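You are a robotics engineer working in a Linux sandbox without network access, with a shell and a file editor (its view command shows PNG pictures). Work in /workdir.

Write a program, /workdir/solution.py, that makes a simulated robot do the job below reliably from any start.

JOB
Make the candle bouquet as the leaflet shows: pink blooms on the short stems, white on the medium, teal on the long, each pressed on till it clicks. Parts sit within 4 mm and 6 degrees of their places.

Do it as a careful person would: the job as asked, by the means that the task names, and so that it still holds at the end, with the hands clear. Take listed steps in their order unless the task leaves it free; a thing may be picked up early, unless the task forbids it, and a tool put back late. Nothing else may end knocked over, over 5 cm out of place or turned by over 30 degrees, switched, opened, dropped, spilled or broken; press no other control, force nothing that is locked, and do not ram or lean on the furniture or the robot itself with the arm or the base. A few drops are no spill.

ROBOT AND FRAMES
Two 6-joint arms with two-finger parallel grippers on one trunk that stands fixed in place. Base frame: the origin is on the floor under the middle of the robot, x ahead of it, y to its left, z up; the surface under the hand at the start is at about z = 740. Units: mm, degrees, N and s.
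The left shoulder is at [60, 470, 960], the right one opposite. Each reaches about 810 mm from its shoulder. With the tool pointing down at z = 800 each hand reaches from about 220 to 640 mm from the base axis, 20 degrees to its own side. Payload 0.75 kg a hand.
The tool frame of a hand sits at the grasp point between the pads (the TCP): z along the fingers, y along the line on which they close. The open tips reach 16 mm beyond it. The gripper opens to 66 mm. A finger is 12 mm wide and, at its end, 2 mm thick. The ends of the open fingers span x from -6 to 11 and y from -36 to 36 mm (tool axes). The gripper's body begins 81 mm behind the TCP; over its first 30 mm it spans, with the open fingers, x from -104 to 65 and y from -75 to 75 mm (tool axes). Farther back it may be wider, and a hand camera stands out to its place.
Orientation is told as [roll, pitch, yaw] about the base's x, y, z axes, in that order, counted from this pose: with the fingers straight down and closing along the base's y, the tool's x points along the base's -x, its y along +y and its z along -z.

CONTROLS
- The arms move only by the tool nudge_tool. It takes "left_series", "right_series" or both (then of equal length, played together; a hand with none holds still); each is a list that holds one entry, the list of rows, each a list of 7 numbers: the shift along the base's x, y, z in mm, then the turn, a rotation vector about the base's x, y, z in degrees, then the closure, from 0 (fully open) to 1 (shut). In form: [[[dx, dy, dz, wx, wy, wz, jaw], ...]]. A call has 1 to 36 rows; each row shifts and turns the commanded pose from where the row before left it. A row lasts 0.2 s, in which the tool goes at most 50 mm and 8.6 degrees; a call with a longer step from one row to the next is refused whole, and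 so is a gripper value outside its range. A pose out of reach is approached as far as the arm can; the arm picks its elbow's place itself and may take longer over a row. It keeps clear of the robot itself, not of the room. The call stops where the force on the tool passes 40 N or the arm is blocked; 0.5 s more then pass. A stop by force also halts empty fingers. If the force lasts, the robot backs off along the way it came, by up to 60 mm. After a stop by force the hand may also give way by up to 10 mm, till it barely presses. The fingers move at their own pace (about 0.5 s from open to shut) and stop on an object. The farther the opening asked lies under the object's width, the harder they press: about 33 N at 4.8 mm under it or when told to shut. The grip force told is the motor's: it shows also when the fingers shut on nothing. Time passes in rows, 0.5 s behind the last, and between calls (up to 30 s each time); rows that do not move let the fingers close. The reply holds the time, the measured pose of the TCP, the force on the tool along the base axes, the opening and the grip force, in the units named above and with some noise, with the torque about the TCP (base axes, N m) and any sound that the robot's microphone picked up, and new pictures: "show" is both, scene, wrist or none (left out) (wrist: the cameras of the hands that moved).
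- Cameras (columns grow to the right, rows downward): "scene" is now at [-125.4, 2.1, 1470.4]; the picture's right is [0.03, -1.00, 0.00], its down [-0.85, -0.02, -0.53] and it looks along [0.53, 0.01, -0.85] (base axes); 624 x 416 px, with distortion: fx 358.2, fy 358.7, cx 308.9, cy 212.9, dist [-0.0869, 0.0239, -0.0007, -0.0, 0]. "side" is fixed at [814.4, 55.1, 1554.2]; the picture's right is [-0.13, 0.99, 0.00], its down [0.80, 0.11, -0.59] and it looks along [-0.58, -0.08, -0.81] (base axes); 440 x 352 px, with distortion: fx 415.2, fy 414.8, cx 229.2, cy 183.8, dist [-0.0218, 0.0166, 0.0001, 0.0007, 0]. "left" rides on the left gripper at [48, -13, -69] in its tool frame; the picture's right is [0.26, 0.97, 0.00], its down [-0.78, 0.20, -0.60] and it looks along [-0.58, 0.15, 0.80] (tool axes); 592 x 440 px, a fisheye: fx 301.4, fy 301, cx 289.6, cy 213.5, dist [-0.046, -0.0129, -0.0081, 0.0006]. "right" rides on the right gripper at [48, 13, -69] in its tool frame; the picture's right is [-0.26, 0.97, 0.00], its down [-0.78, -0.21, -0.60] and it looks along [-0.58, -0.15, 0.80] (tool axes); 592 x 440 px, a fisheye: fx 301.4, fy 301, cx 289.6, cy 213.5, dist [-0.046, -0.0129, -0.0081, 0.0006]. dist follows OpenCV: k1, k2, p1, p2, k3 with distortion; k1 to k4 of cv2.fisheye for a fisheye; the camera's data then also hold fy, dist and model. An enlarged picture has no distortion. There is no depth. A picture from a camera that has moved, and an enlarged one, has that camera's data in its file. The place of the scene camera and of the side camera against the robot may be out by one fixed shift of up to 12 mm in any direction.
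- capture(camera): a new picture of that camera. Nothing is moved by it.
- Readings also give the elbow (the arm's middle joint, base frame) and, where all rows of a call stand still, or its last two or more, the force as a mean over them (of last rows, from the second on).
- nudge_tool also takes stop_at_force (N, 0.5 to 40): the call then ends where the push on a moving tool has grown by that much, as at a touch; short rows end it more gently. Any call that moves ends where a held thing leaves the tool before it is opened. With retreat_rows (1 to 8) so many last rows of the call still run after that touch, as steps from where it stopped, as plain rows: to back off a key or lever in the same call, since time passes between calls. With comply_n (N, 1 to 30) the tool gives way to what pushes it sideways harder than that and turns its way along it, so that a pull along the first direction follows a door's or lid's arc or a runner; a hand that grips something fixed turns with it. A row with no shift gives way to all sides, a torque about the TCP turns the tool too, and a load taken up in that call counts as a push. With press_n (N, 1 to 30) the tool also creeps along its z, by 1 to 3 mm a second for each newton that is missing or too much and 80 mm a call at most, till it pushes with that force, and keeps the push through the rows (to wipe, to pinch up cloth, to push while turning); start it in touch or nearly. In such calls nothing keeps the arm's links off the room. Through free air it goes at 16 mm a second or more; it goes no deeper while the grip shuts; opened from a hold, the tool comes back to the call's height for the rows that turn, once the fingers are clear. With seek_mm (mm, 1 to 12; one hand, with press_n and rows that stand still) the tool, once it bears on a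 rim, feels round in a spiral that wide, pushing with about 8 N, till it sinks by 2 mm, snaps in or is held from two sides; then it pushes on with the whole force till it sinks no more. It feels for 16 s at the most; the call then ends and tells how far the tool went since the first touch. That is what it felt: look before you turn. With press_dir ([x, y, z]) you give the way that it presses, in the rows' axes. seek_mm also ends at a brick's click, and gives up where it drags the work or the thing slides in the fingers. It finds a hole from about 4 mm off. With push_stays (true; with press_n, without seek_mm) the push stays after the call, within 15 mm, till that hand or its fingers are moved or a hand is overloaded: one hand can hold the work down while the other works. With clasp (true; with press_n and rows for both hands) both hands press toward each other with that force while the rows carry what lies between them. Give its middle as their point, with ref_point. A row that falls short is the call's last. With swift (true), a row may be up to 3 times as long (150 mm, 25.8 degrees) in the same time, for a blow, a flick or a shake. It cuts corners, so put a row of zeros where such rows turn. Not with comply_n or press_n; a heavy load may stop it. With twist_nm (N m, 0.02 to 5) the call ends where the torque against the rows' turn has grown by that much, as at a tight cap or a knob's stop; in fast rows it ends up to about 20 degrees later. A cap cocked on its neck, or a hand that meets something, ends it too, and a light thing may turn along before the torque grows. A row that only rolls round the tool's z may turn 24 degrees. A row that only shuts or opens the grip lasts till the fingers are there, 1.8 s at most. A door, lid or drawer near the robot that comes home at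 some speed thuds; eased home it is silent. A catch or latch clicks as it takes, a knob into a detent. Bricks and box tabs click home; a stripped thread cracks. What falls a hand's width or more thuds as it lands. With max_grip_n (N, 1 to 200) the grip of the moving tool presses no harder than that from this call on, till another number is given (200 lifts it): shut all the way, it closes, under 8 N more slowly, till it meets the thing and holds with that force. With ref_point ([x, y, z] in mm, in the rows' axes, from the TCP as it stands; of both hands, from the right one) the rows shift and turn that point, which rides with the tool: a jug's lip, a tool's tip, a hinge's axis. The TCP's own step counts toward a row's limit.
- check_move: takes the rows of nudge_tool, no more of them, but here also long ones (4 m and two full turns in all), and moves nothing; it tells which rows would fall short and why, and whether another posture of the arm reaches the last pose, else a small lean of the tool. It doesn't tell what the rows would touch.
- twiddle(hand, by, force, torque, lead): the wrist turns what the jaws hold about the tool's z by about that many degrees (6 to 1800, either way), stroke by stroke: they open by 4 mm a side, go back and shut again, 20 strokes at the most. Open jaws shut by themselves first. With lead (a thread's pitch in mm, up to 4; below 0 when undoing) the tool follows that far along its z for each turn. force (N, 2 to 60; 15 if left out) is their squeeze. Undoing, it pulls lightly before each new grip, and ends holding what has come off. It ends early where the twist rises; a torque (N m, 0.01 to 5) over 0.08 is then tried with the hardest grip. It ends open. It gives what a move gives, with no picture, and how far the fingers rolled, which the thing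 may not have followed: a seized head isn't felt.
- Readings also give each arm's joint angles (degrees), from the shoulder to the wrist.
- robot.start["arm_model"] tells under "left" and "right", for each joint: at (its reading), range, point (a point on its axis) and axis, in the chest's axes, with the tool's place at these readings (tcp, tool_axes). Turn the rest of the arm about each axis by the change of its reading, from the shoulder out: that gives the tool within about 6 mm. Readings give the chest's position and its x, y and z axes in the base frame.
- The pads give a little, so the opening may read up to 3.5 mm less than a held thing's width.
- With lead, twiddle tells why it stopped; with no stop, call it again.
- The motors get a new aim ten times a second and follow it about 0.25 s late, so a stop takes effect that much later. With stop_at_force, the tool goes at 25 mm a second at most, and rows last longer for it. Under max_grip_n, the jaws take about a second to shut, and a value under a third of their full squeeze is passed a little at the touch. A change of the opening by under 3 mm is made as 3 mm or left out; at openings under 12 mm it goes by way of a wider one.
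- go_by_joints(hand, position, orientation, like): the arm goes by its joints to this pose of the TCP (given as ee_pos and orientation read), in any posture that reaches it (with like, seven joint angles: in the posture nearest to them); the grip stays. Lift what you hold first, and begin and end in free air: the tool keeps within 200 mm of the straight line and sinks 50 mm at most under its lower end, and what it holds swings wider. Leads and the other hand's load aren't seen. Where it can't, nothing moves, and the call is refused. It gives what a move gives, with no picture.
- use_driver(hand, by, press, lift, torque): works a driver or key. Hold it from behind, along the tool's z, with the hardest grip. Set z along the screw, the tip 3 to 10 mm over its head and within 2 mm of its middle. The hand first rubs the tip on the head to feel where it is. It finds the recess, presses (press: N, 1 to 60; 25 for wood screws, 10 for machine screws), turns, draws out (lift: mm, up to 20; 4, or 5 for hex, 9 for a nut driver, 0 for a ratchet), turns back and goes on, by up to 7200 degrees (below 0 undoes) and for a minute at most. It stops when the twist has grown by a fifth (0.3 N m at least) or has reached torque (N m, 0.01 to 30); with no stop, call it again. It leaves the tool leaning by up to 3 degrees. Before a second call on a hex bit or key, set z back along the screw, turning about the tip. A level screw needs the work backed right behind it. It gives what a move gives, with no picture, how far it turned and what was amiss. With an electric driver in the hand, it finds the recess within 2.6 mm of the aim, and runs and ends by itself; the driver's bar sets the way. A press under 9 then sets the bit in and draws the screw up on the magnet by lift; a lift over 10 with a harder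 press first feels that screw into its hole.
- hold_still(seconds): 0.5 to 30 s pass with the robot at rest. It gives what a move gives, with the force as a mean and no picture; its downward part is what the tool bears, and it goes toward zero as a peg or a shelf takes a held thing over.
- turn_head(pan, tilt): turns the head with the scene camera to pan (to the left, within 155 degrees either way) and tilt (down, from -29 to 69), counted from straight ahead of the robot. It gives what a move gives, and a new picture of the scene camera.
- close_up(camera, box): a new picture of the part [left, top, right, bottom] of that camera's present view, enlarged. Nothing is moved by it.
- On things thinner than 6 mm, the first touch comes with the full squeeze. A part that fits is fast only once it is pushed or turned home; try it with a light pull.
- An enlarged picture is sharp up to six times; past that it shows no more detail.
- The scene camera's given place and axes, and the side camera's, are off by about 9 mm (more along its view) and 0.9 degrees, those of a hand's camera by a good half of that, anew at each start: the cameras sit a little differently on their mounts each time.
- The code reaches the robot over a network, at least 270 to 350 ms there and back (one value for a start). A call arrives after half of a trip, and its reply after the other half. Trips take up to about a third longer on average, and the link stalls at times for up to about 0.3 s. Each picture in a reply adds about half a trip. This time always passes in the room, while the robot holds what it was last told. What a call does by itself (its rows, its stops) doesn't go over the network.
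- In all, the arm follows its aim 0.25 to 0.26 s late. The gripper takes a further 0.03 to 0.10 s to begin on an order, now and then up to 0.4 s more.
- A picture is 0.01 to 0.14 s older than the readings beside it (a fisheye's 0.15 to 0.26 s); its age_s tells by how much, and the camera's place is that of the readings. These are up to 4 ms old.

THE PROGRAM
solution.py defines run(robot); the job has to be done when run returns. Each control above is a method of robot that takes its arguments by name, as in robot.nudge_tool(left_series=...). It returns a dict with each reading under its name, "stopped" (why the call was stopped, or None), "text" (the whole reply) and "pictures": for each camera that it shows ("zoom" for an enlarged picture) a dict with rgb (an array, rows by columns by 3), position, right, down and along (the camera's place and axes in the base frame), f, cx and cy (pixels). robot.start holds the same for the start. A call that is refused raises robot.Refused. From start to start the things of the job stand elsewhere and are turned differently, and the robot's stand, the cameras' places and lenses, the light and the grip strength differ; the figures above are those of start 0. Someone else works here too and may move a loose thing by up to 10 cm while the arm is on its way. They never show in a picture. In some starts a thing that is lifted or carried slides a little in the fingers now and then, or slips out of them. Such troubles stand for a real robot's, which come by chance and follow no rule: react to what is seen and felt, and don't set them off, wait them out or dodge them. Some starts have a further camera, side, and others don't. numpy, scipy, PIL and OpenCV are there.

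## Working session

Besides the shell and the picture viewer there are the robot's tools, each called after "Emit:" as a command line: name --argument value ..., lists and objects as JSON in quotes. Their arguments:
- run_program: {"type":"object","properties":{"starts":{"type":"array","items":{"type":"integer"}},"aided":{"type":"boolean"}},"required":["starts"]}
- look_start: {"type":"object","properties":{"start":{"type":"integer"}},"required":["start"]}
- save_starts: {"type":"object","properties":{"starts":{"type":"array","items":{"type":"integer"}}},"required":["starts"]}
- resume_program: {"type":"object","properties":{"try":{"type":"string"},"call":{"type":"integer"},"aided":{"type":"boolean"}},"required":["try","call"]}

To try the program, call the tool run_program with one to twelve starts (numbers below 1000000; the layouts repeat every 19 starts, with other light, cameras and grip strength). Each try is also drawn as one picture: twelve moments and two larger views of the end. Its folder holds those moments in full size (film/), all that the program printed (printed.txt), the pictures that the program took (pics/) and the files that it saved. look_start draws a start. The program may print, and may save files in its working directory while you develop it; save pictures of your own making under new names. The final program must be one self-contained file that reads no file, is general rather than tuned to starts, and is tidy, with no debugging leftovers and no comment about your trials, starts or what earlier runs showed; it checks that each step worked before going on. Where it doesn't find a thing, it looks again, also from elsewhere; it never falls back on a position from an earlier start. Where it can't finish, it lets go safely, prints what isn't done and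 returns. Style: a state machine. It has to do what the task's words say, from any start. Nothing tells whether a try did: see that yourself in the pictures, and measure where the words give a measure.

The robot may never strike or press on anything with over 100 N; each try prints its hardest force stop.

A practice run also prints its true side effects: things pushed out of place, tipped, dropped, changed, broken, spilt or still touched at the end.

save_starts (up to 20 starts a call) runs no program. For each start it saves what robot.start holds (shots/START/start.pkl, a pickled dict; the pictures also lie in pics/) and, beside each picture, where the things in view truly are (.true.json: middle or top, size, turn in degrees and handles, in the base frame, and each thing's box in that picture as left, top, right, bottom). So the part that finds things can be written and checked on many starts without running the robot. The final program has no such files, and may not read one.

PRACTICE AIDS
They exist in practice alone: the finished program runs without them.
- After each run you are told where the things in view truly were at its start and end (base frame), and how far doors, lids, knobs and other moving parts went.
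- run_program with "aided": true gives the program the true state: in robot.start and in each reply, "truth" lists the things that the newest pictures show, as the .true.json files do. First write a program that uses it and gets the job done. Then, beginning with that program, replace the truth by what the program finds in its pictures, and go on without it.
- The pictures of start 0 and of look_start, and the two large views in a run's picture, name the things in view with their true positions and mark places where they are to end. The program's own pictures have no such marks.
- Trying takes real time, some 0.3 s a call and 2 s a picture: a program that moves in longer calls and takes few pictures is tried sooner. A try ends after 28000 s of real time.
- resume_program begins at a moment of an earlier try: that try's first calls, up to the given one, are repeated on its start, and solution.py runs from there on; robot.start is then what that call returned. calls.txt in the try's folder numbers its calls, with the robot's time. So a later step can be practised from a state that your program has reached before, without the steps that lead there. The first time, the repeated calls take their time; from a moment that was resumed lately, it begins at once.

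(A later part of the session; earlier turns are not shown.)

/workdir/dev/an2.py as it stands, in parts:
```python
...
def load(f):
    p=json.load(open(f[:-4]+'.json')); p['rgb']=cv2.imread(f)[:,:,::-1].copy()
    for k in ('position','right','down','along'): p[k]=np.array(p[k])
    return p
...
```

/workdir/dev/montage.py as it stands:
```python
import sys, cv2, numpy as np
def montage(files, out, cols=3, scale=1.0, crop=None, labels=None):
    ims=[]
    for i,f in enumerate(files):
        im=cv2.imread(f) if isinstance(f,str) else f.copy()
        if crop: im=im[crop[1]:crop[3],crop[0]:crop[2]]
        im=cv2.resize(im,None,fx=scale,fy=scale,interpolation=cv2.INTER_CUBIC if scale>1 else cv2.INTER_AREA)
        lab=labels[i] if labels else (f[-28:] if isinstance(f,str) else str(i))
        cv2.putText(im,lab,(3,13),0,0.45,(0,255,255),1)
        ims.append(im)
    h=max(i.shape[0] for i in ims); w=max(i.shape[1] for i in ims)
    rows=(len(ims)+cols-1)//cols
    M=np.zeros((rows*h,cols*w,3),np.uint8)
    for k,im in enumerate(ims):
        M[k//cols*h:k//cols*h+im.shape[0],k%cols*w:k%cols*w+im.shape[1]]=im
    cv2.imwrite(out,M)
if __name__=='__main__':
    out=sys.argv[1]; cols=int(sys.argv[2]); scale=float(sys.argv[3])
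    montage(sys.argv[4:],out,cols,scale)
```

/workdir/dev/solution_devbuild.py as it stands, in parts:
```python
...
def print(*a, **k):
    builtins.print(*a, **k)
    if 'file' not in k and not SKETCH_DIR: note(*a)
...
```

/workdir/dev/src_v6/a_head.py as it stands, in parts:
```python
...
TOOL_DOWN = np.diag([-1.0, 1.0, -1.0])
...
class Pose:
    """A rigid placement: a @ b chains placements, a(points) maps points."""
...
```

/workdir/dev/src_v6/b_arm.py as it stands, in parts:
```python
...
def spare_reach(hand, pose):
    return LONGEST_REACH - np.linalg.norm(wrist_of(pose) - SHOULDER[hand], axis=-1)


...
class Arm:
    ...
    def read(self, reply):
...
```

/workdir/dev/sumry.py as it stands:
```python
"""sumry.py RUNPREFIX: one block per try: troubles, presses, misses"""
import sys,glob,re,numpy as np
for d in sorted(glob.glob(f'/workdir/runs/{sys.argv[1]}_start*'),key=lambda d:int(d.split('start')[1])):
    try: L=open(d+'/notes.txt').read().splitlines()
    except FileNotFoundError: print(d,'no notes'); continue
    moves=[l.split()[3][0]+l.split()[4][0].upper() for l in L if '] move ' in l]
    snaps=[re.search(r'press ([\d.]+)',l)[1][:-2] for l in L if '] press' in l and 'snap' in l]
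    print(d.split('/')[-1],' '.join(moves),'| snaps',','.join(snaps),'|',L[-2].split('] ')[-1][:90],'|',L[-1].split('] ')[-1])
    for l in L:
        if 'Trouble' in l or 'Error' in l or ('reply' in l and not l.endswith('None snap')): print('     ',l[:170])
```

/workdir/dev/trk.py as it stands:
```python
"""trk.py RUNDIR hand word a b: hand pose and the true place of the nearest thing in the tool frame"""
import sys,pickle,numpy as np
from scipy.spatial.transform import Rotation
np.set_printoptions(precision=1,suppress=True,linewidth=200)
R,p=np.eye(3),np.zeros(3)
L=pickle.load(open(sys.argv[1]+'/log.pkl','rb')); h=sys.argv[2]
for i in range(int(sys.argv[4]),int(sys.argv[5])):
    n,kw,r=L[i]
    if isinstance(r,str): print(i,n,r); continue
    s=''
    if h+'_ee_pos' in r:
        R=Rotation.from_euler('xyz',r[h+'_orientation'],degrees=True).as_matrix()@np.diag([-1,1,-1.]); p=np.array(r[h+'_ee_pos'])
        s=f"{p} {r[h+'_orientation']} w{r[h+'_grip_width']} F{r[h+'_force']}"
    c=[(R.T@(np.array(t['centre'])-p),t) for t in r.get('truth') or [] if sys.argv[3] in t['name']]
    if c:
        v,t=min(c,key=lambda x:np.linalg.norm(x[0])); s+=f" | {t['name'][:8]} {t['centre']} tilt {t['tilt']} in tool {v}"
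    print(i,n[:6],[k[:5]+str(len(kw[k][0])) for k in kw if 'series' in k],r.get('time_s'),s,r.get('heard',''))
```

Emit:
run_program --starts '[42,50,53,54,55,56,57,58,59,60,61,62]' --aided true

```text
start 42: the program ran to its end; ended at 797 s after 447 calls; force stops 0; side effects: none; picture: runs/030_start42/film.png
truly, at the start (base frame, mm): planter block middle [401.0, 23.0, 770.0], turned -176.0 degrees; short stem middle [410.0, 110.0, 792.0], turned -90.0 degrees; short stem middle [455.0, 110.0, 792.0], turned -90.0 degrees; medium stem middle [499.0, 110.0, 807.0], turned -90.0 degrees; medium stem middle [546.0, 111.0, 807.0], turned -90.0 degrees; long stem middle [592.0, 109.0, 822.0], turned -90.0 degrees; pink bloom candle middle [340.0, -376.0, 753.0], turned 100.0 degrees; pink bloom candle middle [538.0, -159.0, 753.0], turned -121.0 degrees; white bloom candle middle [459.0, -225.0, 753.0], turned -50.0 degrees; white bloom candle middle [574.0, 25.0, 753.0], turned -61.0 degrees; teal bloom candle middle [348.0, -238.0, 753.0], turned -147.0 degrees
truly, at the end (base frame, mm): planter block middle [401.0, 23.0, 770.0], turned -175.0 degrees; short stem middle [367.0, -16.0, 807.0], turned -95.0 degrees; short stem middle [433.0, 62.0, 807.0], turned -4.0 degrees; medium stem middle [361.0, 56.0, 822.0], turned -105.0 degrees; medium stem middle [440.0, -8.0, 822.0], turned -119.0 degrees; long stem middle [400.0, 22.0, 837.0], turned -95.0 degrees; pink bloom candle middle [367.0, -17.0, 858.0], turned 156.0 degrees; pink bloom candle middle [433.0, 60.0, 858.0], turned -70.0 degrees; white bloom candle middle [359.0, 55.0, 888.0], turned 3.0 degrees; white bloom candle middle [440.0, -7.0, 888.0], turned -98.0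 degrees; teal bloom candle middle [399.0, 20.0, 918.0], turned -161.0 degrees
The bouquet is finished.
cpu 74 calls 447 time 793.3

start 50: the program ran to its end; ended at 765 s after 445 calls; force stops 0; side effects: none; picture: runs/030_start50/film.png
truly, at the start (base frame, mm): planter block middle [403.0, 30.0, 770.0], turned -88.0 degrees; short stem middle [310.0, 260.0, 792.0], turned -90.0 degrees; short stem middle [355.0, 260.0, 792.0], turned -90.0 degrees; medium stem middle [399.0, 260.0, 807.0], turned -90.0 degrees; medium stem middle [446.0, 261.0, 807.0], turned -90.0 degrees; long stem middle [492.0, 259.0, 822.0], turned -90.0 degrees; pink bloom candle middle [284.0, -44.0, 753.0], turned -3.0 degrees; pink bloom candle middle [396.0, -155.0, 753.0], turned -100.0 degrees; white bloom candle middle [388.0, 163.0, 753.0], turned -133.0 degrees; white bloom candle middle [315.0, -117.0, 753.0], turned 177.0 degrees; teal bloom candle middle [513.0, -110.0, 753.0], turned 156.0 degrees; bouquet leaflet middle [685.0, 130.0, 873.0], turned -85.0 degrees
truly, at the end (base frame, mm): planter block middle [403.0, 31.0, 770.0], turned -88.0 degrees; short stem middle [437.0, 69.0, 807.0], turned -95.0 degrees; short stem middle [367.0, -7.0, 807.0], turned -111.0 degrees; medium stem middle [364.0, 65.0, 822.0], turned -113.0 degrees; medium stem middle [441.0, -5.0, 822.0], turned -99.0 degrees; long stem middle [403.0, 32.0, 837.0], turned -83.0 degrees; pink bloom candle middle [438.0, 70.0, 858.0], turned -44.0 degrees; pink bloom candle middle [366.0, -8.0, 858.0], turned -73.0 degrees; white bloom candle middle [362.0, 64.0, 888.0], turned 158.0 degrees; white bloom candle middle [442.0, -6.0, 888.0], turned 167.0 degrees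; teal bloom candle middle [403.0, 33.0, 918.0], turned 139.0 degrees; silicone plug middle [500.0, -613.0, 753.0], turned -90.0 degrees
The bouquet is finished.
cpu 71 calls 445 time 761.0

start 53: the program ran to its end; ended at 798 s after 439 calls; force stops 0; side effects: none; picture: runs/030_start53/film.png
truly, at the start (base frame, mm): planter block middle [548.0, -65.0, 770.0], turned -24.0 degrees; short stem middle [410.0, 110.0, 792.0], turned -90.0 degrees; short stem middle [455.0, 110.0, 792.0], turned -90.0 degrees; medium stem middle [499.0, 110.0, 807.0], turned -90.0 degrees; medium stem middle [546.0, 111.0, 807.0], turned -90.0 degrees; long stem middle [592.0, 109.0, 822.0], turned -90.0 degrees; pink bloom candle middle [370.0, -10.0, 753.0], turned 130.0 degrees; pink bloom candle middle [624.0, -223.0, 753.0], turned 173.0 degrees; white bloom candle middle [419.0, -126.0, 753.0], turned 102.0 degrees; white bloom candle middle [422.0, -251.0, 753.0], turned 105.0 degrees; teal bloom candle middle [508.0, -285.0, 753.0], turned -136.0 degrees
truly, at the end (base frame, mm): planter block middle [548.0, -65.0, 770.0], turned -24.0 degrees; short stem middle [500.0, -84.0, 807.0], turned -98.0 degrees; short stem middle [596.0, -47.0, 807.0], turned -68.0 degrees; medium stem middle [565.0, -113.0, 822.0], turned -105.0 degrees; medium stem middle [530.0, -17.0, 822.0], turned -89.0 degrees; long stem middle [547.0, -64.0, 837.0], turned -93.0 degrees; pink bloom candle middle [595.0, -46.0, 858.0], turned 157.0 degrees; pink bloom candle middle [500.0, -85.0, 858.0], turned -156.0 degrees; white bloom candle middle [563.0, -112.0, 888.0], turned 127.0 degrees; white bloom candle middle [531.0, -15.0, 888.0], turned 88.0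 degrees; teal bloom candle middle [547.0, -63.0, 918.0], turned -84.0 degrees
The bouquet is finished.
cpu 68 calls 439 time 793.9

start 54: the program ran to its end; ended at 814 s after 440 calls; force stops 0; side effects: none; picture: runs/030_start54/film.png
truly, at the start (base frame, mm): planter block middle [289.0, -103.0, 770.0], turned 77.0 degrees; short stem middle [310.0, 60.0, 792.0], turned -90.0 degrees; short stem middle [355.0, 60.0, 792.0], turned -90.0 degrees; medium stem middle [399.0, 60.0, 807.0], turned -90.0 degrees; medium stem middle [446.0, 61.0, 807.0], turned -90.0 degrees; long stem middle [492.0, 59.0, 822.0], turned -90.0 degrees; pink bloom candle middle [496.0, -289.0, 753.0], turned -94.0 degrees; pink bloom candle middle [486.0, -419.0, 753.0], turned 167.0 degrees; white bloom candle middle [352.0, -270.0, 753.0], turned 84.0 degrees; white bloom candle middle [306.0, -363.0, 753.0], turned -29.0 degrees; teal bloom candle middle [438.0, -9.0, 753.0], turned 131.0 degrees; bouquet leaflet middle [675.0, -87.0, 873.0], turned -100.0 degrees
truly, at the end (base frame, mm): planter block middle [289.0, -103.0, 770.0], turned 77.0 degrees; short stem middle [246.0, -130.0, 807.0], turned 16.0 degrees; short stem middle [331.0, -76.0, 807.0], turned -39.0 degrees; medium stem middle [315.0, -147.0, 822.0], turned -53.0 degrees; medium stem middle [261.0, -60.0, 822.0], turned -112.0 degrees; long stem middle [287.0, -103.0, 837.0], turned -115.0 degrees; pink bloom candle middle [330.0, -76.0, 858.0], turned 6.0 degrees; pink bloom candle middle [246.0, -132.0, 858.0], turned -138.0 degrees; white bloom candle middle [314.0, -149.0, 888.0], turned 102.0 degrees; white bloom candle middle [260.0, -62.0, 888.0], turned -44.0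 degrees; teal bloom candle middle [286.0, -104.0, 918.0], turned 106.0 degrees
The bouquet is finished.
cpu 85 calls 440 time 809.9

start 55: the program ran to its end; ended at 818 s after 456 calls; force stops 0; side effects: none; picture: runs/030_start55/film.png
truly, at the start (base frame, mm): planter block middle [420.0, -9.0, 770.0], turned 6.0 degrees; short stem middle [360.0, 210.0, 792.0], turned -90.0 degrees; short stem middle [405.0, 210.0, 792.0], turned -90.0 degrees; medium stem middle [449.0, 210.0, 807.0], turned -90.0 degrees; medium stem middle [496.0, 211.0, 807.0], turned -90.0 degrees; long stem middle [542.0, 209.0, 822.0], turned -90.0 degrees; pink bloom candle middle [562.0, 33.0, 753.0], turned 26.0 degrees; pink bloom candle middle [593.0, -271.0, 753.0], turned 91.0 degrees; white bloom candle middle [311.0, 140.0, 753.0], turned 2.0 degrees; white bloom candle middle [366.0, -158.0, 753.0], turned -121.0 degrees; teal bloom candle middle [403.0, -255.0, 753.0], turned -170.0 degrees; bouquet leaflet middle [757.0, 62.0, 873.0], turned -80.0 degrees
truly, at the end (base frame, mm): planter block middle [420.0, -9.0, 770.0], turned 6.0 degrees; short stem middle [451.0, 32.0, 807.0], turned -112.0 degrees; short stem middle [388.0, -48.0, 807.0], turned -105.0 degrees; medium stem middle [379.0, 22.0, 822.0], turned -100.0 degrees; medium stem middle [458.0, -40.0, 822.0], turned -96.0 degrees; long stem middle [421.0, -8.0, 837.0], turned -119.0 degrees; pink bloom candle middle [451.0, 33.0, 858.0], turned 70.0 degrees; pink bloom candle middle [387.0, -46.0, 858.0], turned 132.0 degrees; white bloom candle middle [378.0, 21.0, 888.0], turned 2.0 degrees; white bloom candle middle [457.0, -39.0, 888.0], turned -109.0 degrees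; teal bloom candle middle [422.0, -7.0, 918.0], turned -108.0 degrees
The bouquet is finished.
cpu 71 calls 456 time 813.5

start 56: the program ran to its end; ended at 759 s after 432 calls; force stops 0; side effects: none; picture: runs/030_start56/film.png
truly, at the start (base frame, mm): planter block middle [449.0, 42.0, 770.0], turned 159.0 degrees; short stem middle [310.0, 160.0, 792.0], turned -90.0 degrees; short stem middle [355.0, 160.0, 792.0], turned -90.0 degrees; medium stem middle [399.0, 160.0, 807.0], turned -90.0 degrees; medium stem middle [446.0, 161.0, 807.0], turned -90.0 degrees; long stem middle [492.0, 159.0, 822.0], turned -90.0 degrees; pink bloom candle middle [271.0, 48.0, 753.0], turned 70.0 degrees; pink bloom candle middle [439.0, -317.0, 753.0], turned 119.0 degrees; white bloom candle middle [268.0, -51.0, 753.0], turned -11.0 degrees; white bloom candle middle [291.0, -250.0, 753.0], turned 85.0 degrees; teal bloom candle middle [320.0, -149.0, 753.0], turned 96.0 degrees; bouquet leaflet middle [655.0, 5.0, 873.0], turned -89.0 degrees
truly, at the end (base frame, mm): planter block middle [449.0, 43.0, 770.0], turned 159.0 degrees; short stem middle [428.0, 88.0, 807.0], turned -73.0 degrees; short stem middle [469.0, -4.0, 807.0], turned -107.0 degrees; medium stem middle [402.0, 23.0, 822.0], turned -85.0 degrees; medium stem middle [494.0, 63.0, 822.0], turned -74.0 degrees; long stem middle [448.0, 42.0, 837.0], turned -98.0 degrees; pink bloom candle middle [467.0, -5.0, 858.0], turned 22.0 degrees; pink bloom candle middle [428.0, 87.0, 858.0], turned -179.0 degrees; white bloom candle middle [492.0, 64.0, 888.0], turned 43.0 degrees; white bloom candle middle [402.0, 24.0, 888.0], turned 63.0 degrees; teal bloom candle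 middle [446.0, 42.0, 918.0], turned 121.0 degrees
The bouquet is finished.
cpu 77 calls 432 time 755.8

start 57: the program ran to its end; ended at 793 s after 433 calls; force stops 0; side effects: none; picture: runs/030_start57/film.png
truly, at the start (base frame, mm): planter block middle [455.0, 44.0, 770.0], turned 79.0 degrees; short stem middle [310.0, 210.0, 792.0], turned -90.0 degrees; short stem middle [355.0, 210.0, 792.0], turned -90.0 degrees; medium stem middle [399.0, 210.0, 807.0], turned -90.0 degrees; medium stem middle [445.0, 211.0, 807.0], turned -90.0 degrees; long stem middle [492.0, 209.0, 822.0], turned -90.0 degrees; pink bloom candle middle [309.0, -139.0, 753.0], turned 49.0 degrees; pink bloom candle middle [421.0, -117.0, 753.0], turned -10.0 degrees; white bloom candle middle [251.0, 26.0, 753.0], turned 3.0 degrees; white bloom candle middle [506.0, -233.0, 753.0], turned -73.0 degrees; teal bloom candle middle [316.0, -26.0, 753.0], turned 175.0 degrees; bouquet leaflet middle [665.0, -26.0, 873.0], turned -91.0 degrees
truly, at the end (base frame, mm): planter block middle [455.0, 44.0, 770.0], turned 78.0 degrees; short stem middle [413.0, 16.0, 807.0], turned -93.0 degrees; short stem middle [497.0, 73.0, 807.0], turned -86.0 degrees; medium stem middle [427.0, 87.0, 822.0], turned -89.0 degrees; medium stem middle [482.0, 1.0, 822.0], turned -103.0 degrees; long stem middle [454.0, 44.0, 837.0], turned -91.0 degrees; pink bloom candle middle [495.0, 73.0, 858.0], turned 74.0 degrees; pink bloom candle middle [414.0, 15.0, 858.0], turned -35.0 degrees; white bloom candle middle [427.0, 87.0, 888.0], turned -47.0 degrees; white bloom candle middle [481.0, 0.0, 888.0], turned -87.0 degrees; teal bloom candle middle [453.0,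 42.0, 918.0], turned 133.0 degrees
solution.py:505: RuntimeWarning: invalid value encountered in divide
  guess, shift = np.unravel_index(np.argmax(matches - 0.06 * sizes / sizes.max()), matches.shape)
The bouquet is finished.
cpu 76 calls 433 time 788.3

start 58: the program ran to its end; ended at 830 s after 455 calls; force stops 0; side effects: none; picture: runs/030_start58/film.png
truly, at the start (base frame, mm): planter block middle [433.0, -36.0, 770.0], turned -71.0 degrees; short stem middle [310.0, 110.0, 792.0], turned -90.0 degrees; short stem middle [355.0, 110.0, 792.0], turned -90.0 degrees; medium stem middle [399.0, 110.0, 807.0], turned -90.0 degrees; medium stem middle [446.0, 111.0, 807.0], turned -90.0 degrees; long stem middle [492.0, 109.0, 822.0], turned -90.0 degrees; pink bloom candle middle [288.0, 57.0, 753.0], turned 89.0 degrees; pink bloom candle middle [316.0, -294.0, 753.0], turned -59.0 degrees; white bloom candle middle [315.0, -380.0, 753.0], turned 61.0 degrees; white bloom candle middle [492.0, -243.0, 753.0], turned 107.0 degrees; teal bloom candle middle [338.0, -189.0, 753.0], turned -82.0 degrees; bouquet leaflet middle [708.0, -82.0, 873.0], turned -74.0 degrees
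truly, at the end (base frame, mm): planter block middle [433.0, -36.0, 770.0], turned -71.0 degrees; short stem middle [480.0, -58.0, 807.0], turned -169.0 degrees; short stem middle [388.0, -14.0, 807.0], turned -62.0 degrees; medium stem middle [412.0, -81.0, 822.0], turned -60.0 degrees; medium stem middle [455.0, 11.0, 822.0], turned -80.0 degrees; long stem middle [434.0, -35.0, 837.0], turned -58.0 degrees; pink bloom candle middle [389.0, -16.0, 858.0], turned 57.0 degrees; pink bloom candle middle [481.0, -59.0, 858.0], turned -95.0 degrees; white bloom candle middle [414.0, -81.0, 888.0], turned 28.0 degrees; white bloom candle middle [455.0, 13.0, 888.0], turned 171.0 degrees; teal bloom candle middle [435.0, -34.0, 918.0], turned -47.0 degrees
Trouble: the teal part isn't where it was seen
The bouquet is finished.
cpu 82 calls 455 time 825.9

start 59: the program ran to its end; ended at 883 s after 483 calls; force stops 0; side effects: none; picture: runs/030_start59/film.png
truly, at the start (base frame, mm): planter block middle [443.0, -61.0, 770.0], turned 86.0 degrees; short stem middle [360.0, 160.0, 792.0], turned -90.0 degrees; short stem middle [405.0, 160.0, 792.0], turned -90.0 degrees; medium stem middle [449.0, 160.0, 807.0], turned -90.0 degrees; medium stem middle [496.0, 161.0, 807.0], turned -90.0 degrees; long stem middle [542.0, 159.0, 822.0], turned -90.0 degrees; pink bloom candle middle [558.0, 10.0, 753.0], turned -102.0 degrees; pink bloom candle middle [460.0, -272.0, 753.0], turned 138.0 degrees; white bloom candle middle [400.0, 49.0, 753.0], turned 100.0 degrees; white bloom candle middle [576.0, -63.0, 753.0], turned 86.0 degrees; teal bloom candle middle [313.0, -206.0, 753.0], turned -66.0 degrees; bouquet leaflet middle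 [739.0, -27.0, 873.0], turned -97.0 degrees
truly, at the end (base frame, mm): planter block middle [443.0, -61.0, 770.0], turned 86.0 degrees; short stem middle [404.0, -94.0, 807.0], turned -87.0 degrees; short stem middle [481.0, -28.0, 807.0], turned -93.0 degrees; medium stem middle [475.0, -100.0, 822.0], turned -110.0 degrees; medium stem middle [409.0, -22.0, 822.0], turned -93.0 degrees; long stem middle [442.0, -62.0, 837.0], turned -92.0 degrees; pink bloom candle middle [403.0, -95.0, 858.0], turned -119.0 degrees; pink bloom candle middle [481.0, -30.0, 858.0], turned 177.0 degrees; white bloom candle middle [408.0, -22.0, 888.0], turned 128.0 degrees; white bloom candle middle [473.0, -100.0, 888.0], turned 22.0 degrees; teal bloom candle middle [442.0, -64.0, 918.0], turned -114.0 degrees
Trouble: the left arm's move ended early: out of reach
Trouble: the left arm's move ended early: out of reach
The bouquet is finished.
cpu 83 calls 483 time 878.5

start 60: the program ran to its end; ended at 788 s after 456 calls; force stops 0; side effects: none; picture: runs/030_start60/film.png
truly, at the start (base frame, mm): planter block middle [452.0, 28.0, 770.0], turned -105.0 degrees; short stem middle [310.0, 160.0, 792.0], turned -90.0 degrees; short stem middle [355.0, 160.0, 792.0], turned -90.0 degrees; medium stem middle [399.0, 160.0, 807.0], turned -90.0 degrees; medium stem middle [446.0, 161.0, 807.0], turned -90.0 degrees; long stem middle [492.0, 159.0, 822.0], turned -90.0 degrees; pink bloom candle middle [468.0, -281.0, 753.0], turned 62.0 degrees; pink bloom candle middle [376.0, -94.0, 753.0], turned -115.0 degrees; white bloom candle middle [370.0, -170.0, 753.0], turned 168.0 degrees; white bloom candle middle [263.0, -257.0, 753.0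], turned 96.0 degrees; teal bloom candle middle [281.0, -114.0, 753.0], turned -128.0 degrees; bouquet leaflet middle [709.0, -76.0, 873.0], turned -71.0 degrees
truly, at the end (base frame, mm): planter block middle [452.0, 28.0, 770.0], turned -104.0 degrees; short stem middle [407.0, 2.0, 807.0], turned -91.0 degrees; short stem middle [495.0, 55.0, 807.0], turned -8.0 degrees; medium stem middle [426.0, 71.0, 822.0], turned -86.0 degrees; medium stem middle [477.0, -16.0, 822.0], turned -73.0 degrees; long stem middle [453.0, 29.0, 837.0], turned -106.0 degrees; pink bloom candle middle [406.0, 3.0, 858.0], turned 121.0 degrees; pink bloom candle middle [495.0, 56.0, 858.0], turned -131.0 degrees; white bloom candle middle [425.0, 70.0, 888.0], turned 151.0 degrees; white bloom candle middle [475.0, -17.0, 888.0], turned 37.0 degrees; teal bloom candle middle [454.0, 31.0, 918.0], turned -83.0 degrees
The bouquet is finished.
cpu 75 calls 456 time 783.9

start 61: the program ran to its end; ended at 786 s after 451 calls; force stops 0; side effects: none; picture: runs/030_start61/film.png
truly, at the start (base frame, mm): planter block middle [401.0, 23.0, 770.0], turned -176.0 degrees; short stem middle [410.0, 110.0, 792.0], turned -90.0 degrees; short stem middle [455.0, 110.0, 792.0], turned -90.0 degrees; medium stem middle [499.0, 110.0, 807.0], turned -90.0 degrees; medium stem middle [546.0, 111.0, 807.0], turned -90.0 degrees; long stem middle [592.0, 109.0, 822.0], turned -90.0 degrees; pink bloom candle middle [340.0, -376.0, 753.0], turned 100.0 degrees; pink bloom candle middle [538.0, -159.0, 753.0], turned -121.0 degrees; white bloom candle middle [459.0, -225.0, 753.0], turned -50.0 degrees; white bloom candle middle [574.0, 25.0, 753.0], turned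 -61.0 degrees; teal bloom candle middle [348.0, -238.0, 753.0], turned -147.0 degrees
truly, at the end (base frame, mm): planter block middle [401.0, 23.0, 770.0], turned -176.0 degrees; short stem middle [361.0, 56.0, 807.0], turned -105.0 degrees; short stem middle [439.0, -11.0, 807.0], turned -92.0 degrees; medium stem middle [434.0, 63.0, 822.0], turned -92.0 degrees; medium stem middle [367.0, -15.0, 822.0], turned -121.0 degrees; long stem middle [399.0, 23.0, 837.0], turned -98.0 degrees; pink bloom candle middle [438.0, -12.0, 858.0], turned 167.0 degrees; pink bloom candle middle [360.0, 55.0, 858.0], turned -65.0 degrees; white bloom candle middle [367.0, -14.0, 888.0], turned -73.0 degrees; white bloom candle middle [434.0, 65.0, 888.0], turned -93.0 degrees; teal bloom candle middle [397.0, 24.0, 918.0], turned -100.0 degrees
The bouquet is finished.
cpu 76 calls 451 time 782.0

start 62: the program ran to its end; ended at 825 s after 433 calls; force stops 0; side effects: none; picture: runs/030_start62/film.png
truly, at the start (base frame, mm): planter block middle [383.0, -50.0, 770.0], turned 127.0 degrees; short stem middle [260.0, 110.0, 792.0], turned -90.0 degrees; short stem middle [305.0, 110.0, 792.0], turned -90.0 degrees; medium stem middle [349.0, 110.0, 807.0], turned -90.0 degrees; medium stem middle [396.0, 111.0, 807.0], turned -90.0 degrees; long stem middle [442.0, 109.0, 822.0], turned -90.0 degrees; pink bloom candle middle [319.0, -175.0, 753.0], turned 176.0 degrees; pink bloom candle middle [409.0, -210.0, 753.0], turned -133.0 degrees; white bloom candle middle [311.0, -376.0, 753.0], turned -37.0 degrees; white bloom candle middle [329.0, -296.0, 753.0], turned 25.0 degrees; teal bloom candle middle [233.0, -346.0, 753.0],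 turned 71.0 degrees; bouquet leaflet middle [616.0, -95.0, 873.0], turned -96.0 degrees
truly, at the end (base frame, mm): planter block middle [382.0, -50.0, 770.0], turned 127.0 degrees; short stem middle [433.0, -58.0, 807.0], turned -175.0 degrees; short stem middle [333.0, -43.0, 807.0], turned -53.0 degrees; medium stem middle [375.0, -102.0, 822.0], turned -76.0 degrees; medium stem middle [389.0, 1.0, 822.0], turned -97.0 degrees; long stem middle [382.0, -51.0, 837.0], turned -120.0 degrees; pink bloom candle middle [334.0, -42.0, 858.0], turned 125.0 degrees; pink bloom candle middle [433.0, -59.0, 858.0], turned -118.0 degrees; white bloom candle middle [374.0, -103.0, 888.0], turned -49.0 degrees; white bloom candle middle [389.0, 3.0, 888.0], turned 12.0 degrees; teal bloom candle middle [381.0, -53.0, 918.0], turned -4.0 degrees
The bouquet is finished.
cpu 84 calls 433 time 821.1
```

```bash
cd /workdir; python3 dev/sumry.py 030; grep -n -B14 -A3 "Trouble" runs/030_start59/notes.txt | grep -v "\] planter" | cut -c1-200; cat dev/leans.py
```

```text
030_start42 sL sL pR pR mL mL wR wR lL tR | snaps 19,13,19,16,16 | The bouquet is finished. | cpu 74 calls 447 time 793.3
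030_start50 sL sL pR pR mL mL wL wL lL tR | snaps 19,13,19,13,19 | The bouquet is finished. | cpu 71 calls 445 time 761.0
030_start53 sR sR pR pR mR mL wR wR lL tR | snaps 16,16,19,16,16 | The bouquet is finished. | cpu 68 calls 439 time 793.9
030_start54 sR sR pR pR mR mL wR wR lL tR | snaps 16,16,19,13,16 | The bouquet is finished. | cpu 85 calls 440 time 809.9
030_start55 sL sL pR pL mL mL wR wR lL tR | snaps 16,16,16,19,16 | The bouquet is finished. | cpu 71 calls 456 time 813.5
030_start56 sR sL pR pR mL mL wL wR lL tL | snaps 16,16,19,16,19 | The bouquet is finished. | cpu 77 calls 432 time 755.8
030_start57 sL sL pL pR mL mL wR wR lL tR | snaps 13,16,19,16,16 | The bouquet is finished. | cpu 76 calls 433 time 788.3
030_start58 sR sR pR pR mR mL wR wR lL tR tL | snaps 16,19,16,22,13 | The bouquet is finished. | cpu 82 calls 455 time 825.9
      [405 746s] Trouble: the teal part isn't where it was seen
030_start59 sL sL pR pL pL pL mL mL wL wR lL tR | snaps 16,16,19,13,16 | The bouquet is finished. | cpu 83 calls 483 time 878.5
      [157 312s] Trouble: the left arm's move ended early: out of reach
      [178 352s] Trouble: the left arm's move ended early: out of reach
030_start60 sL sL pL pR mL mL wR wR lL tL | snaps 19,16,19,16,16 | The bouquet is finished. | cpu 75 calls 456 time 783.9
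030_start61 sL sL pR pR mL mL wR wL lL tR | snaps 19,16,19,19,19 | The bouquet is finished. | cpu 76 calls 451 time 782.0
030_start62 sR sR pR pR mR mL wR wR lL tR | snaps 13,16,19,13,19 | The bouquet is finished. | cpu 84 calls 433 time 821.1
145-[142 281s] bloom [-2.88 -0.48  1.92  0.83  0.62 -0.  ] 71 0.96 [0.72 0.38 0.41 0.64 0.62 1.  ]
146-[142 281s] seated [-3.07 -1.95  0.88]
147-[142 281s] == SURVEY
149-[146 287s] survey planter [444.96 -53.11] 84.9 rack [366.91 170.32] -2 leaflet (array([646., -16.]), -7) [('w', 404, 58), ('t', 312, -196), ('p', 562, 16), ('w', 578, -58)]
150-[147 287s]    errors [('pl', [2, 8]), ('lo', [6, 5]), ('wh', [4, 9]), ('te', [-1, 10]), ('pi', [4, 6]), ('wh', [2, 5])]
151-[147 287s] == PLAN
152-[147 287s] move pink left ('loose', 2) 2 35.0 -77.13 -58.1 5.24
153-[147 287s] == FETCH
154-[151 303s] bloom [-0.33  2.21  1.08  1.92 -0.48  0.  ] 71 0.96 [0.51 1.03 0.64 0.92 0.93 1.  ]
155-[151 303s] station 0 seen [563.45  10.88 747.21] planned [562.  16. 740.] miss [ 2.3  -5.22  5.01  2.46  0.03 -0.05] trim [-4.03  1.3   1.73]
156-[151 303s] station 1 seen [563.45  10.88 747.21] planned [562.  16. 740.] miss [  6.75 -24.72 -34.99   2.46   0.03  -0.05] trim [-4.03  1.3   1.73]
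157-[155 308s] bloom [ 0.1  -0.49 -0.16 -0.02 -0.27  0.  ] 71 0.96 [0.29 0.56 0.25 0.58 0.6  1.  ]
158-[155 308s] station 2 seen [559.84   9.45 746.79] planned [562.  16. 740.] miss [ -4.06  -1.45 -24.91  -0.02  -0.34  -0.27] trim [-3.83  1.38  1.58]
159:[157 312s] Trouble: the left arm's move ended early: out of reach
160-[157 312s] == RECOVER
161-[161 318s] == SURVEY
163-[166 326s] survey planter [444.93 -53.12] 84.9 rack [366.91 170.32] -2 leaflet (array([646., -16.]), -7) [('w', 404, 58), ('t', 312, -196), ('p', 562, 16), ('w', 578, -58)]
164-[167 326s]    errors [('pl', [2, 8]), ('lo', [6, 5]), ('wh', [4, 9]), ('te', [-1, 10]), ('pi', [4, 6]), ('wh', [2, 5])]
165-[167 326s] == PLAN
166-[167 326s] move pink left ('loose', 2) 2 35.0 -77.13 -58.11 8.43
167-[167 326s] == FETCH
168-[171 342s] bloom [-0.2   0.55  0.57  0.38 -0.   -0.  ] 71 0.96 [0.49 1.04 0.61 0.92 0.93 1.  ]
169-[171 342s] station 0 seen [562.82  10.09 747.22] planned [562.  16. 740.] miss [ 0.67 -7.01  9.12  0.57  0.05 -0.01] trim [-3.75  1.01  1.54]
170-[171 342s] station 1 seen [562.82  10.09 747.22] planned [562.  16. 740.] miss [  5.12 -26.51 -30.88   0.57   0.05  -0.01] trim [-3.75  1.01  1.54]
171-[174 346s] bloom [-0.39 -0.01  0.5  -0.17  0.17 -0.  ] 72 0.96 [0.29 0.54 0.24 0.57 0.58 1.  ]
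172-[174 346s] station 2 seen [559.82   9.8  746.83] planned [562.  16. 740.] miss [ -0.88  -0.6  -23.87  -0.05  -0.06  -0.29] trim [-3.92  1.14  1.66]
173-[176 349s] bloom [-0.28  0.19  0.19 -0.52 -0.63 -0.  ] 104 0.93 [0.13 0.12 0.06 0.31 0.32 1.  ]
174-[176 349s] station 2 seen [560.58   9.21 745.92] planned [562.  16. 740.] miss [ 0.98 -0.99 -2.68 -0.26 -0.28  0.17] trim [-3.52  1.78  1.34]
175:[178 352s] Trouble: the left arm's move ended early: out of reach
176-[178 352s] == RECOVER
177-[182 358s] == SURVEY
import sys,glob,pickle,numpy as np
rows={}
for d in sorted(glob.glob('/workdir/runs/0[12]*_start*')):
    try: log=pickle.load(open(d+'/log.pkl','rb'))
    except Exception: continue
    if not isinstance(log,list) or len(log)<380: continue
    T=[r['truth'] for n,k,r in log if isinstance(r,dict) and r.get('truth')]
    if not T: continue
    T=max(T[-4:],key=len)
    b=[t for t in T if t['name'].startswith('planter')][0]; c=np.array(b['centre'][:2]); a=np.radians(b['yaw']); R=np.array([[np.cos(a),-np.sin(a)],[np.sin(a),np.cos(a)]])
    H=np.array([[0,0],[36,36],[-36,36],[-36,-36],[36,-36]])
    for t in T:
        if ('stem' in t['name'] or 'bloom' in t['name']) and t['centre'][2]>800:
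            p=(np.array(t['centre'][:2])-c)@R; e=p-H; k=np.linalg.norm(e,axis=1).argmin()
            if np.linalg.norm(e[k])<10: rows.setdefault(t['name'],[]).append([*e[k],t['tilt'],k])
for n,v in rows.items():
    v=np.array(v); r=np.hypot(v[:,0],v[:,1]); ang=np.degrees(np.arctan2(v[:,1],v[:,0]))
    print(n,len(v),'r mean %.2f sd %.2f med %.2f max %.2f'%(r.mean(),r.std(),np.median(r),r.max()),'tilts',np.bincount(v[:,2].astype(int)))
    if 'bloom' in n:
        print('   ',np.histogram(r,np.arange(0,5.1,.5))[0], 'angle mod 90', np.histogram(ang%90,np.arange(0,91,15))[0])
        print('    r by angle',[round(r[(ang%90>=a)&(ang%90<a+15)].mean(),2) for a in range(0,90,15) if ((ang%90>=a)&(ang%90<a+15)).any()])
print()
for n,v in rows.items():
    v=np.array(v); r=np.hypot(v[:,0],v[:,1])
    for t in (1,2):
        s=v[:,2]==t
        print(n,'tilt',t,s.sum(),'mean r %.2f +- %.2f'%(np.sqrt(max((r[s]**2).mean()-2*0.43**2,0)),r[s].std()/np.sqrt(s.sum())), np.round(np.sort(r[s]),1) if s.sum()<10 else '')
```

```bash
cd /workdir && python3 - <<'E'
import pickle,numpy as np
exec(open('/workdir/dev/an2.py').read())
L=pickle.load(open('runs/030_start59/log.pkl','rb'))
for i in (154,156,157,175,177,178,196,197,198,199,200):
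    n,kw,r=L[i]
    if 'left_joint angles' in r:
        turn = Rotation.from_euler("xyz", r["left_orientation"], degrees=True).as_matrix(); P=Pose(r['left_ee_pos'],turn@TOOL_DOWN)
        print(i,n,r['left_ee_pos'],r['left_joint angles'],'spare %.1f'%spare_reach('left',P),{k:v for k,v in r.items() if 'reach' in k})
E
sed -i "s#runs/0\[12\]\*#runs/0[123]*#" dev/leans.py; python3 dev/leans.py
```

```text
154 nudge_tool [563.9, 10.9, 792.7] [34.8, 70.0, 0.0, 30.2, 31.8, 58.2, -53.5] spare -8.6 {}
156 nudge_tool [558.4, 12.0, 766.1] [35.0, 70.3, 0.0, 34.9, 33.4, 53.6, -56.5] spare -3.7 {}
157 nudge_tool [560.0, 10.9, 769.7] [35.1, 70.3, 0.0, 34.4, 33.4, 53.8, -56.8] spare -4.4 {'left hand out of reach, approached as far as the arm can': 'row 2 (row 2: joint 2 at its end (1 is at the shoulder); short by 3.0 mm and 0.0 degrees)'}
175 nudge_tool [559.6, 10.2, 769.6] [35.1, 70.7, 0.0, 33.4, 33.1, 54.6, -56.4] spare -5.6 {}
177 nudge_tool [559.6, 11.6, 762.6] [35.0, 70.6, 0.0, 35.2, 34.2, 52.7, -57.2] spare -3.3 {}
178 nudge_tool [559.6, 11.6, 762.6] [35.0, 70.6, 0.0, 35.2, 34.2, 52.6, -57.2] spare -3.3 {'left hand out of reach, approached as far as the arm can': 'row 1 (row 1: joint 2 at its end (1 is at the shoulder); short by 3.0 mm and 1.0 degrees)'}
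196 nudge_tool [604.6, 49.0, 766.6] [35.3, 63.7, 0.0, 48.1, 14.8, 33.9, -16.4] spare 14.4 {}
197 nudge_tool [603.9, 49.2, 764.3] [35.3, 63.7, 0.0, 48.6, 15.2, 33.4, -16.9] spare 15.1 {}
199 nudge_tool [601.6, 49.9, 760.9] [35.4, 63.7, 0.0, 49.2, 15.3, 33.2, -16.8] spare 16.1 {}
200 nudge_tool [602.7, 49.0, 790.9] [35.4, 61.0, 0.0, 48.5, 14.1, 36.9, -15.4] spare 15.0 {}
short stem 116 r mean 0.95 sd 0.38 med 0.97 max 1.77 tilts [ 1 28 87]
medium stem 115 r mean 1.21 sd 0.45 med 1.27 max 2.68 tilts [ 1 50 64]
long stem 56 r mean 1.33 sd 0.52 med 1.41 max 2.24 tilts [ 3 42 11]
pink bloom candle 116 r mean 2.25 sd 0.49 med 2.24 max 3.37 tilts [ 1 24 91]
    [ 0  1  6 29 43 32  5  0  0  0] angle mod 90 [26 18 19 16 16 21]
    r by angle [np.float64(2.4), np.float64(2.33), np.float64(2.27), np.float64(1.94), np.float64(2.24), np.float64(2.24)]
white bloom candle 114 r mean 2.85 sd 0.65 med 2.91 max 4.30 tilts [ 1 49 64]
    [ 1  0  1 12 16 29 40 11  4  0] angle mod 90 [18 18 19 28 15 16]
    r by angle [np.float64(3.18), np.float64(2.84), np.float64(2.73), np.float64(2.76), np.float64(2.8), np.float64(2.83)]
teal bloom candle 56 r mean 3.01 sd 0.78 med 3.16 max 4.24 tilts [ 3 42 11]
    [ 0  0  5  0  6  8 22  7  8  0] angle mod 90 [ 9  8  9  9 10 11]
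    r by angle [np.float64(3.58), np.float64(2.66), np.float64(3.06), np.float64(2.62), np.float64(3.17), np.float64(2.93)]

short stem tilt 1 28 mean r 0.73 +- 0.08 
short stem tilt 2 87 mean r 0.85 +- 0.04 
medium stem tilt 1 50 mean r 1.02 +- 0.07 
medium stem tilt 2 64 mean r 1.24 +- 0.05 
long stem tilt 1 42 mean r 1.30 +- 0.07 
long stem tilt 2 11 mean r 1.48 +- 0.15 
pink bloom candle tilt 1 24 mean r 1.97 +- 0.09 
pink bloom candle tilt 2 91 mean r 2.29 +- 0.05 
white bloom candle tilt 1 49 mean r 2.63 +- 0.09 
white bloom candle tilt 2 64 mean r 3.05 +- 0.06 
teal bloom candle tilt 1 42 mean r 3.01 +- 0.10 
teal bloom candle tilt 2 11 mean r 3.57 +- 0.14 
```

```bash
cd /workdir && awk '/^\[1(8[2-9]|9[0-9]) /||/^\[20[0-4] /' runs/030_start59/notes.txt | grep -v "\] planter" | cut -c1-200; python3 dev/trk.py runs/030_start59 left pink 176 200 | cut -c1-170; diff -r src dev/src_v6 && echo same
```

```text
[182 358s] == SURVEY
[187 366s] survey planter [444.95 -53.12] 84.9 rack [366.91 170.32] -2 leaflet (array([646., -16.]), -7) [('w', 404, 58), ('t', 312, -196), ('p', 604, 52), ('w', 578, -58)]
[188 366s]    errors [('pl', [2, 8]), ('lo', [6, 5]), ('wh', [4, 9]), ('te', [-1, 10]), ('pi', [3, 5]), ('wh', [2, 5])]
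[188 366s] == PLAN
[188 366s] move pink left ('loose', 2) 2 35.0 -42.54 -58.1 2.54
[188 366s] == FETCH
[192 381s] bloom [-2.24  1.17  1.69  0.22  1.59  0.  ] 72 0.96 [0.82 0.73 0.62 0.96 0.93 1.  ]
[192 381s] station 0 seen [605.    50.37 744.61] planned [604.  52. 740.] miss [ 1.46 -3.01  3.31  0.44  1.77 -0.16] trim [-4.24  0.46  1.92]
[192 381s] station 1 seen [605.    50.37 744.61] planned [604.  52. 740.] miss [ 16.2  -16.53 -36.69   0.44   1.77  -0.16] trim [-4.24  0.46  1.92]
[195 384s] bloom [ 0.06 -0.16  0.12 -0.14 -0.29  0.  ] 70 0.95 [0.5  0.42 0.26 0.59 0.6  1.  ]
[195 384s] station 2 seen [603.28  48.3  744.68] planned [604.  52. 740.] miss [ -1.32  -1.6  -27.02   0.14   0.18  -0.13] trim [-4.17  0.77  1.86]
[198 389s] bloom [-0.34  0.48 -0.08 -0.14  0.29 -0.  ] 106 0.95 [0.11 0.11 0.06 0.29 0.29 1.  ]
[198 389s] station 2 seen [604.26  47.87 744.16] planned [604.  52. 740.] miss [ 0.36 -1.33  0.86 -0.07  0.39 -0.03] trim [-4.41  0.65  2.04]
[199 391s] width 43.5
[201 394s] == CROWN
176 close_ [] None  | pink blo [558.0, 10.0, 753.0] tilt 0 in tool [558.  10. 753.] 
177 nudge_ ['left_3'] 351.0 [559.6  11.6 762.6] [-5.0, -36.9, -74.5] w57.2 F[10.3, -5.4, 2.6] | pink blo [558.0, 10.0, 753.0] tilt 0 in tool [ 4.9 -1.2  8.5] 
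178 nudge_ ['left_3'] 352.1 [559.6  11.6 762.6] [-5.0, -36.9, -74.5] w57.2 F[9.5, -6.0, 1.4] | pink blo [558.0, 10.0, 753.0] tilt 0 in tool [ 4.9 -1.2  8.5] 
179 nudge_ ['left_1'] 353.1 [559.6  11.6 762.6] [-5.0, -36.9, -74.5] w57.2 F[10.6, -5.2, 3.6] | pink blo [558.0, 10.0, 753.0] tilt 0 in tool [ 4.9 -1.2  8.5] 
180 nudge_ ['left_4'] 354.8 [560.2   7.7 794.4] [-4.8, -35.7, -75.4] w57.0 F[-2.3, 2.4, -2.9] | pink blo [558.0, 10.0, 753.0] tilt 0 in tool [26.4  1.1 32. ] 
181 nudge_ ['left_6'] 357.0 [556.   35.5 816.7] [-5.5, -36.1, -75.1] w57.0 F[13.7, -8.4, -3.3] | pink blo [561.0, 12.0, 753.0] tilt 0 in tool [18.1  5.1 65.4] 
182 nudge_ ['right1'] 358.1 [555.9  35.6 816.8] [-5.5, -36.1, -75.1] w57.0 F[14.6, -9.7, -3.6] | pink blo [601.0, 47.0, 753.0] tilt 0 in tool [37.1 51.3 47.2] 
183 nudge_ ['left_5'] 360.1 [549.1  41.  865.2] [-5.4, -36.2, -74.7] w57.0 F[13.2, -8.0, -3.8] | pink blo [480.0, -29.0, 858.0] tilt 1 in tool [-35.5 -81.5  42.8] 
184 nudge_ ['left_23'] 365.6 [ 302.2  398.1 1065.8] [0.8, -0.7, -21.0] w57.0 F[5.0, -2.0, 1.5] | pink blo [480.0, -29.0, 858.0] tilt 1 in tool [-316.5 -337.9  207. ] 
185 close_ [] None  | pink blo [480.0, -29.0, 858.0] tilt 1 in tool [-316.5 -337.9  207. ] 
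186 close_ [] None  | pink blo [480.0, -29.0, 858.0] tilt 1 in tool [-316.5 -337.9  207. ] 
187 close_ [] None  | pink blo [480.0, -29.0, 858.0] tilt 1 in tool [-316.5 -337.9  207. ] 
188 captur [] None  | pink blo [480.0, -29.0, 858.0] tilt 1 in tool [-316.5 -337.9  207. ] 
189 nudge_ ['left_2'] 373.3 [ 301.5  398.3 1065.9] [0.8, -0.5, -20.6] w66.0 F[3.3, -0.6, 0.4] | pink blo [480.0, -29.0, 858.0] tilt 1 in tool [-315.6 -340.1  205.9] 
190 nudge_ ['left_23'] 378.8 [586.4  65.5 858.8] [-4.4, -35.6, -41.2] w66.0 F[-7.6, 6.5, 0.7] | pink blo [601.0, 47.0, 753.0] tilt 0 in tool [42.7  3.3 99.6] 
191 nudge_ ['left_4'] 380.6 [588.8  66.9 827.3] [-4.6, -37.0, -40.6] w66.0 F[1.6, -1.0, 1.2] | pink blo [601.0, 47.0, 753.0] tilt 0 in tool [27.  -1.3 73. ] 
192 close_ [] None  | pink blo [601.0, 47.0, 753.0] tilt 0 in tool [27.  -1.3 73. ] 
193 nudge_ ['left_2'] 382.8 [587.7  67.5 824.4] [-4.7, -36.5, -40.7] w57.0 F[-5.2, 3.5, 2.2] | pink blo [601.0, 47.0, 753.0] tilt 0 in tool [23.6 -1.  71.7] 
194 nudge_ ['left_4'] 384.4 [604.6  49.9 792.7] [-5.5, -35.9, -40.1] w57.0 F[-10.5, 7.5, 1.0] | pink blo [601.0, 47.0, 753.0] tilt 0 in tool [24.  -1.5 31.9] 
195 close_ [] None  | pink blo [601.0, 47.0, 753.0] tilt 0 in tool [24.  -1.5 31.9] 
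196 nudge_ ['left_6'] 387.1 [604.6  49.  766.6] [-5.4, -35.7, -40.1] w57.0 F[-6.3, 5.2, 3.7] | pink blo [601.0, 47.0, 753.0] tilt 0 in tool [ 9.1 -2.9 10.5] 
197 nudge_ ['left_3'] 388.6 [603.9  49.2 764.3] [-5.5, -35.8, -40.2] w57.0 F[1.7, -0.8, 1.5] | pink blo [601.0, 47.0, 753.0] tilt 0 in tool [ 7.3 -2.7  9. ] 
198 close_ [] None  | pink blo [601.0, 47.0, 753.0] tilt 0 in tool [ 7.3 -2.7  9. ] 
199 nudge_ ['left_2'] 391.0 [601.6  49.9 760.9] [-5.6, -35.4, -40.1] w43.5 F[-4.6, 2.7, 2.0] | pink blo [601.0, 46.0, 753.0] tilt 0 in tool [ 2.9 -2.6  7.9] 
same
```

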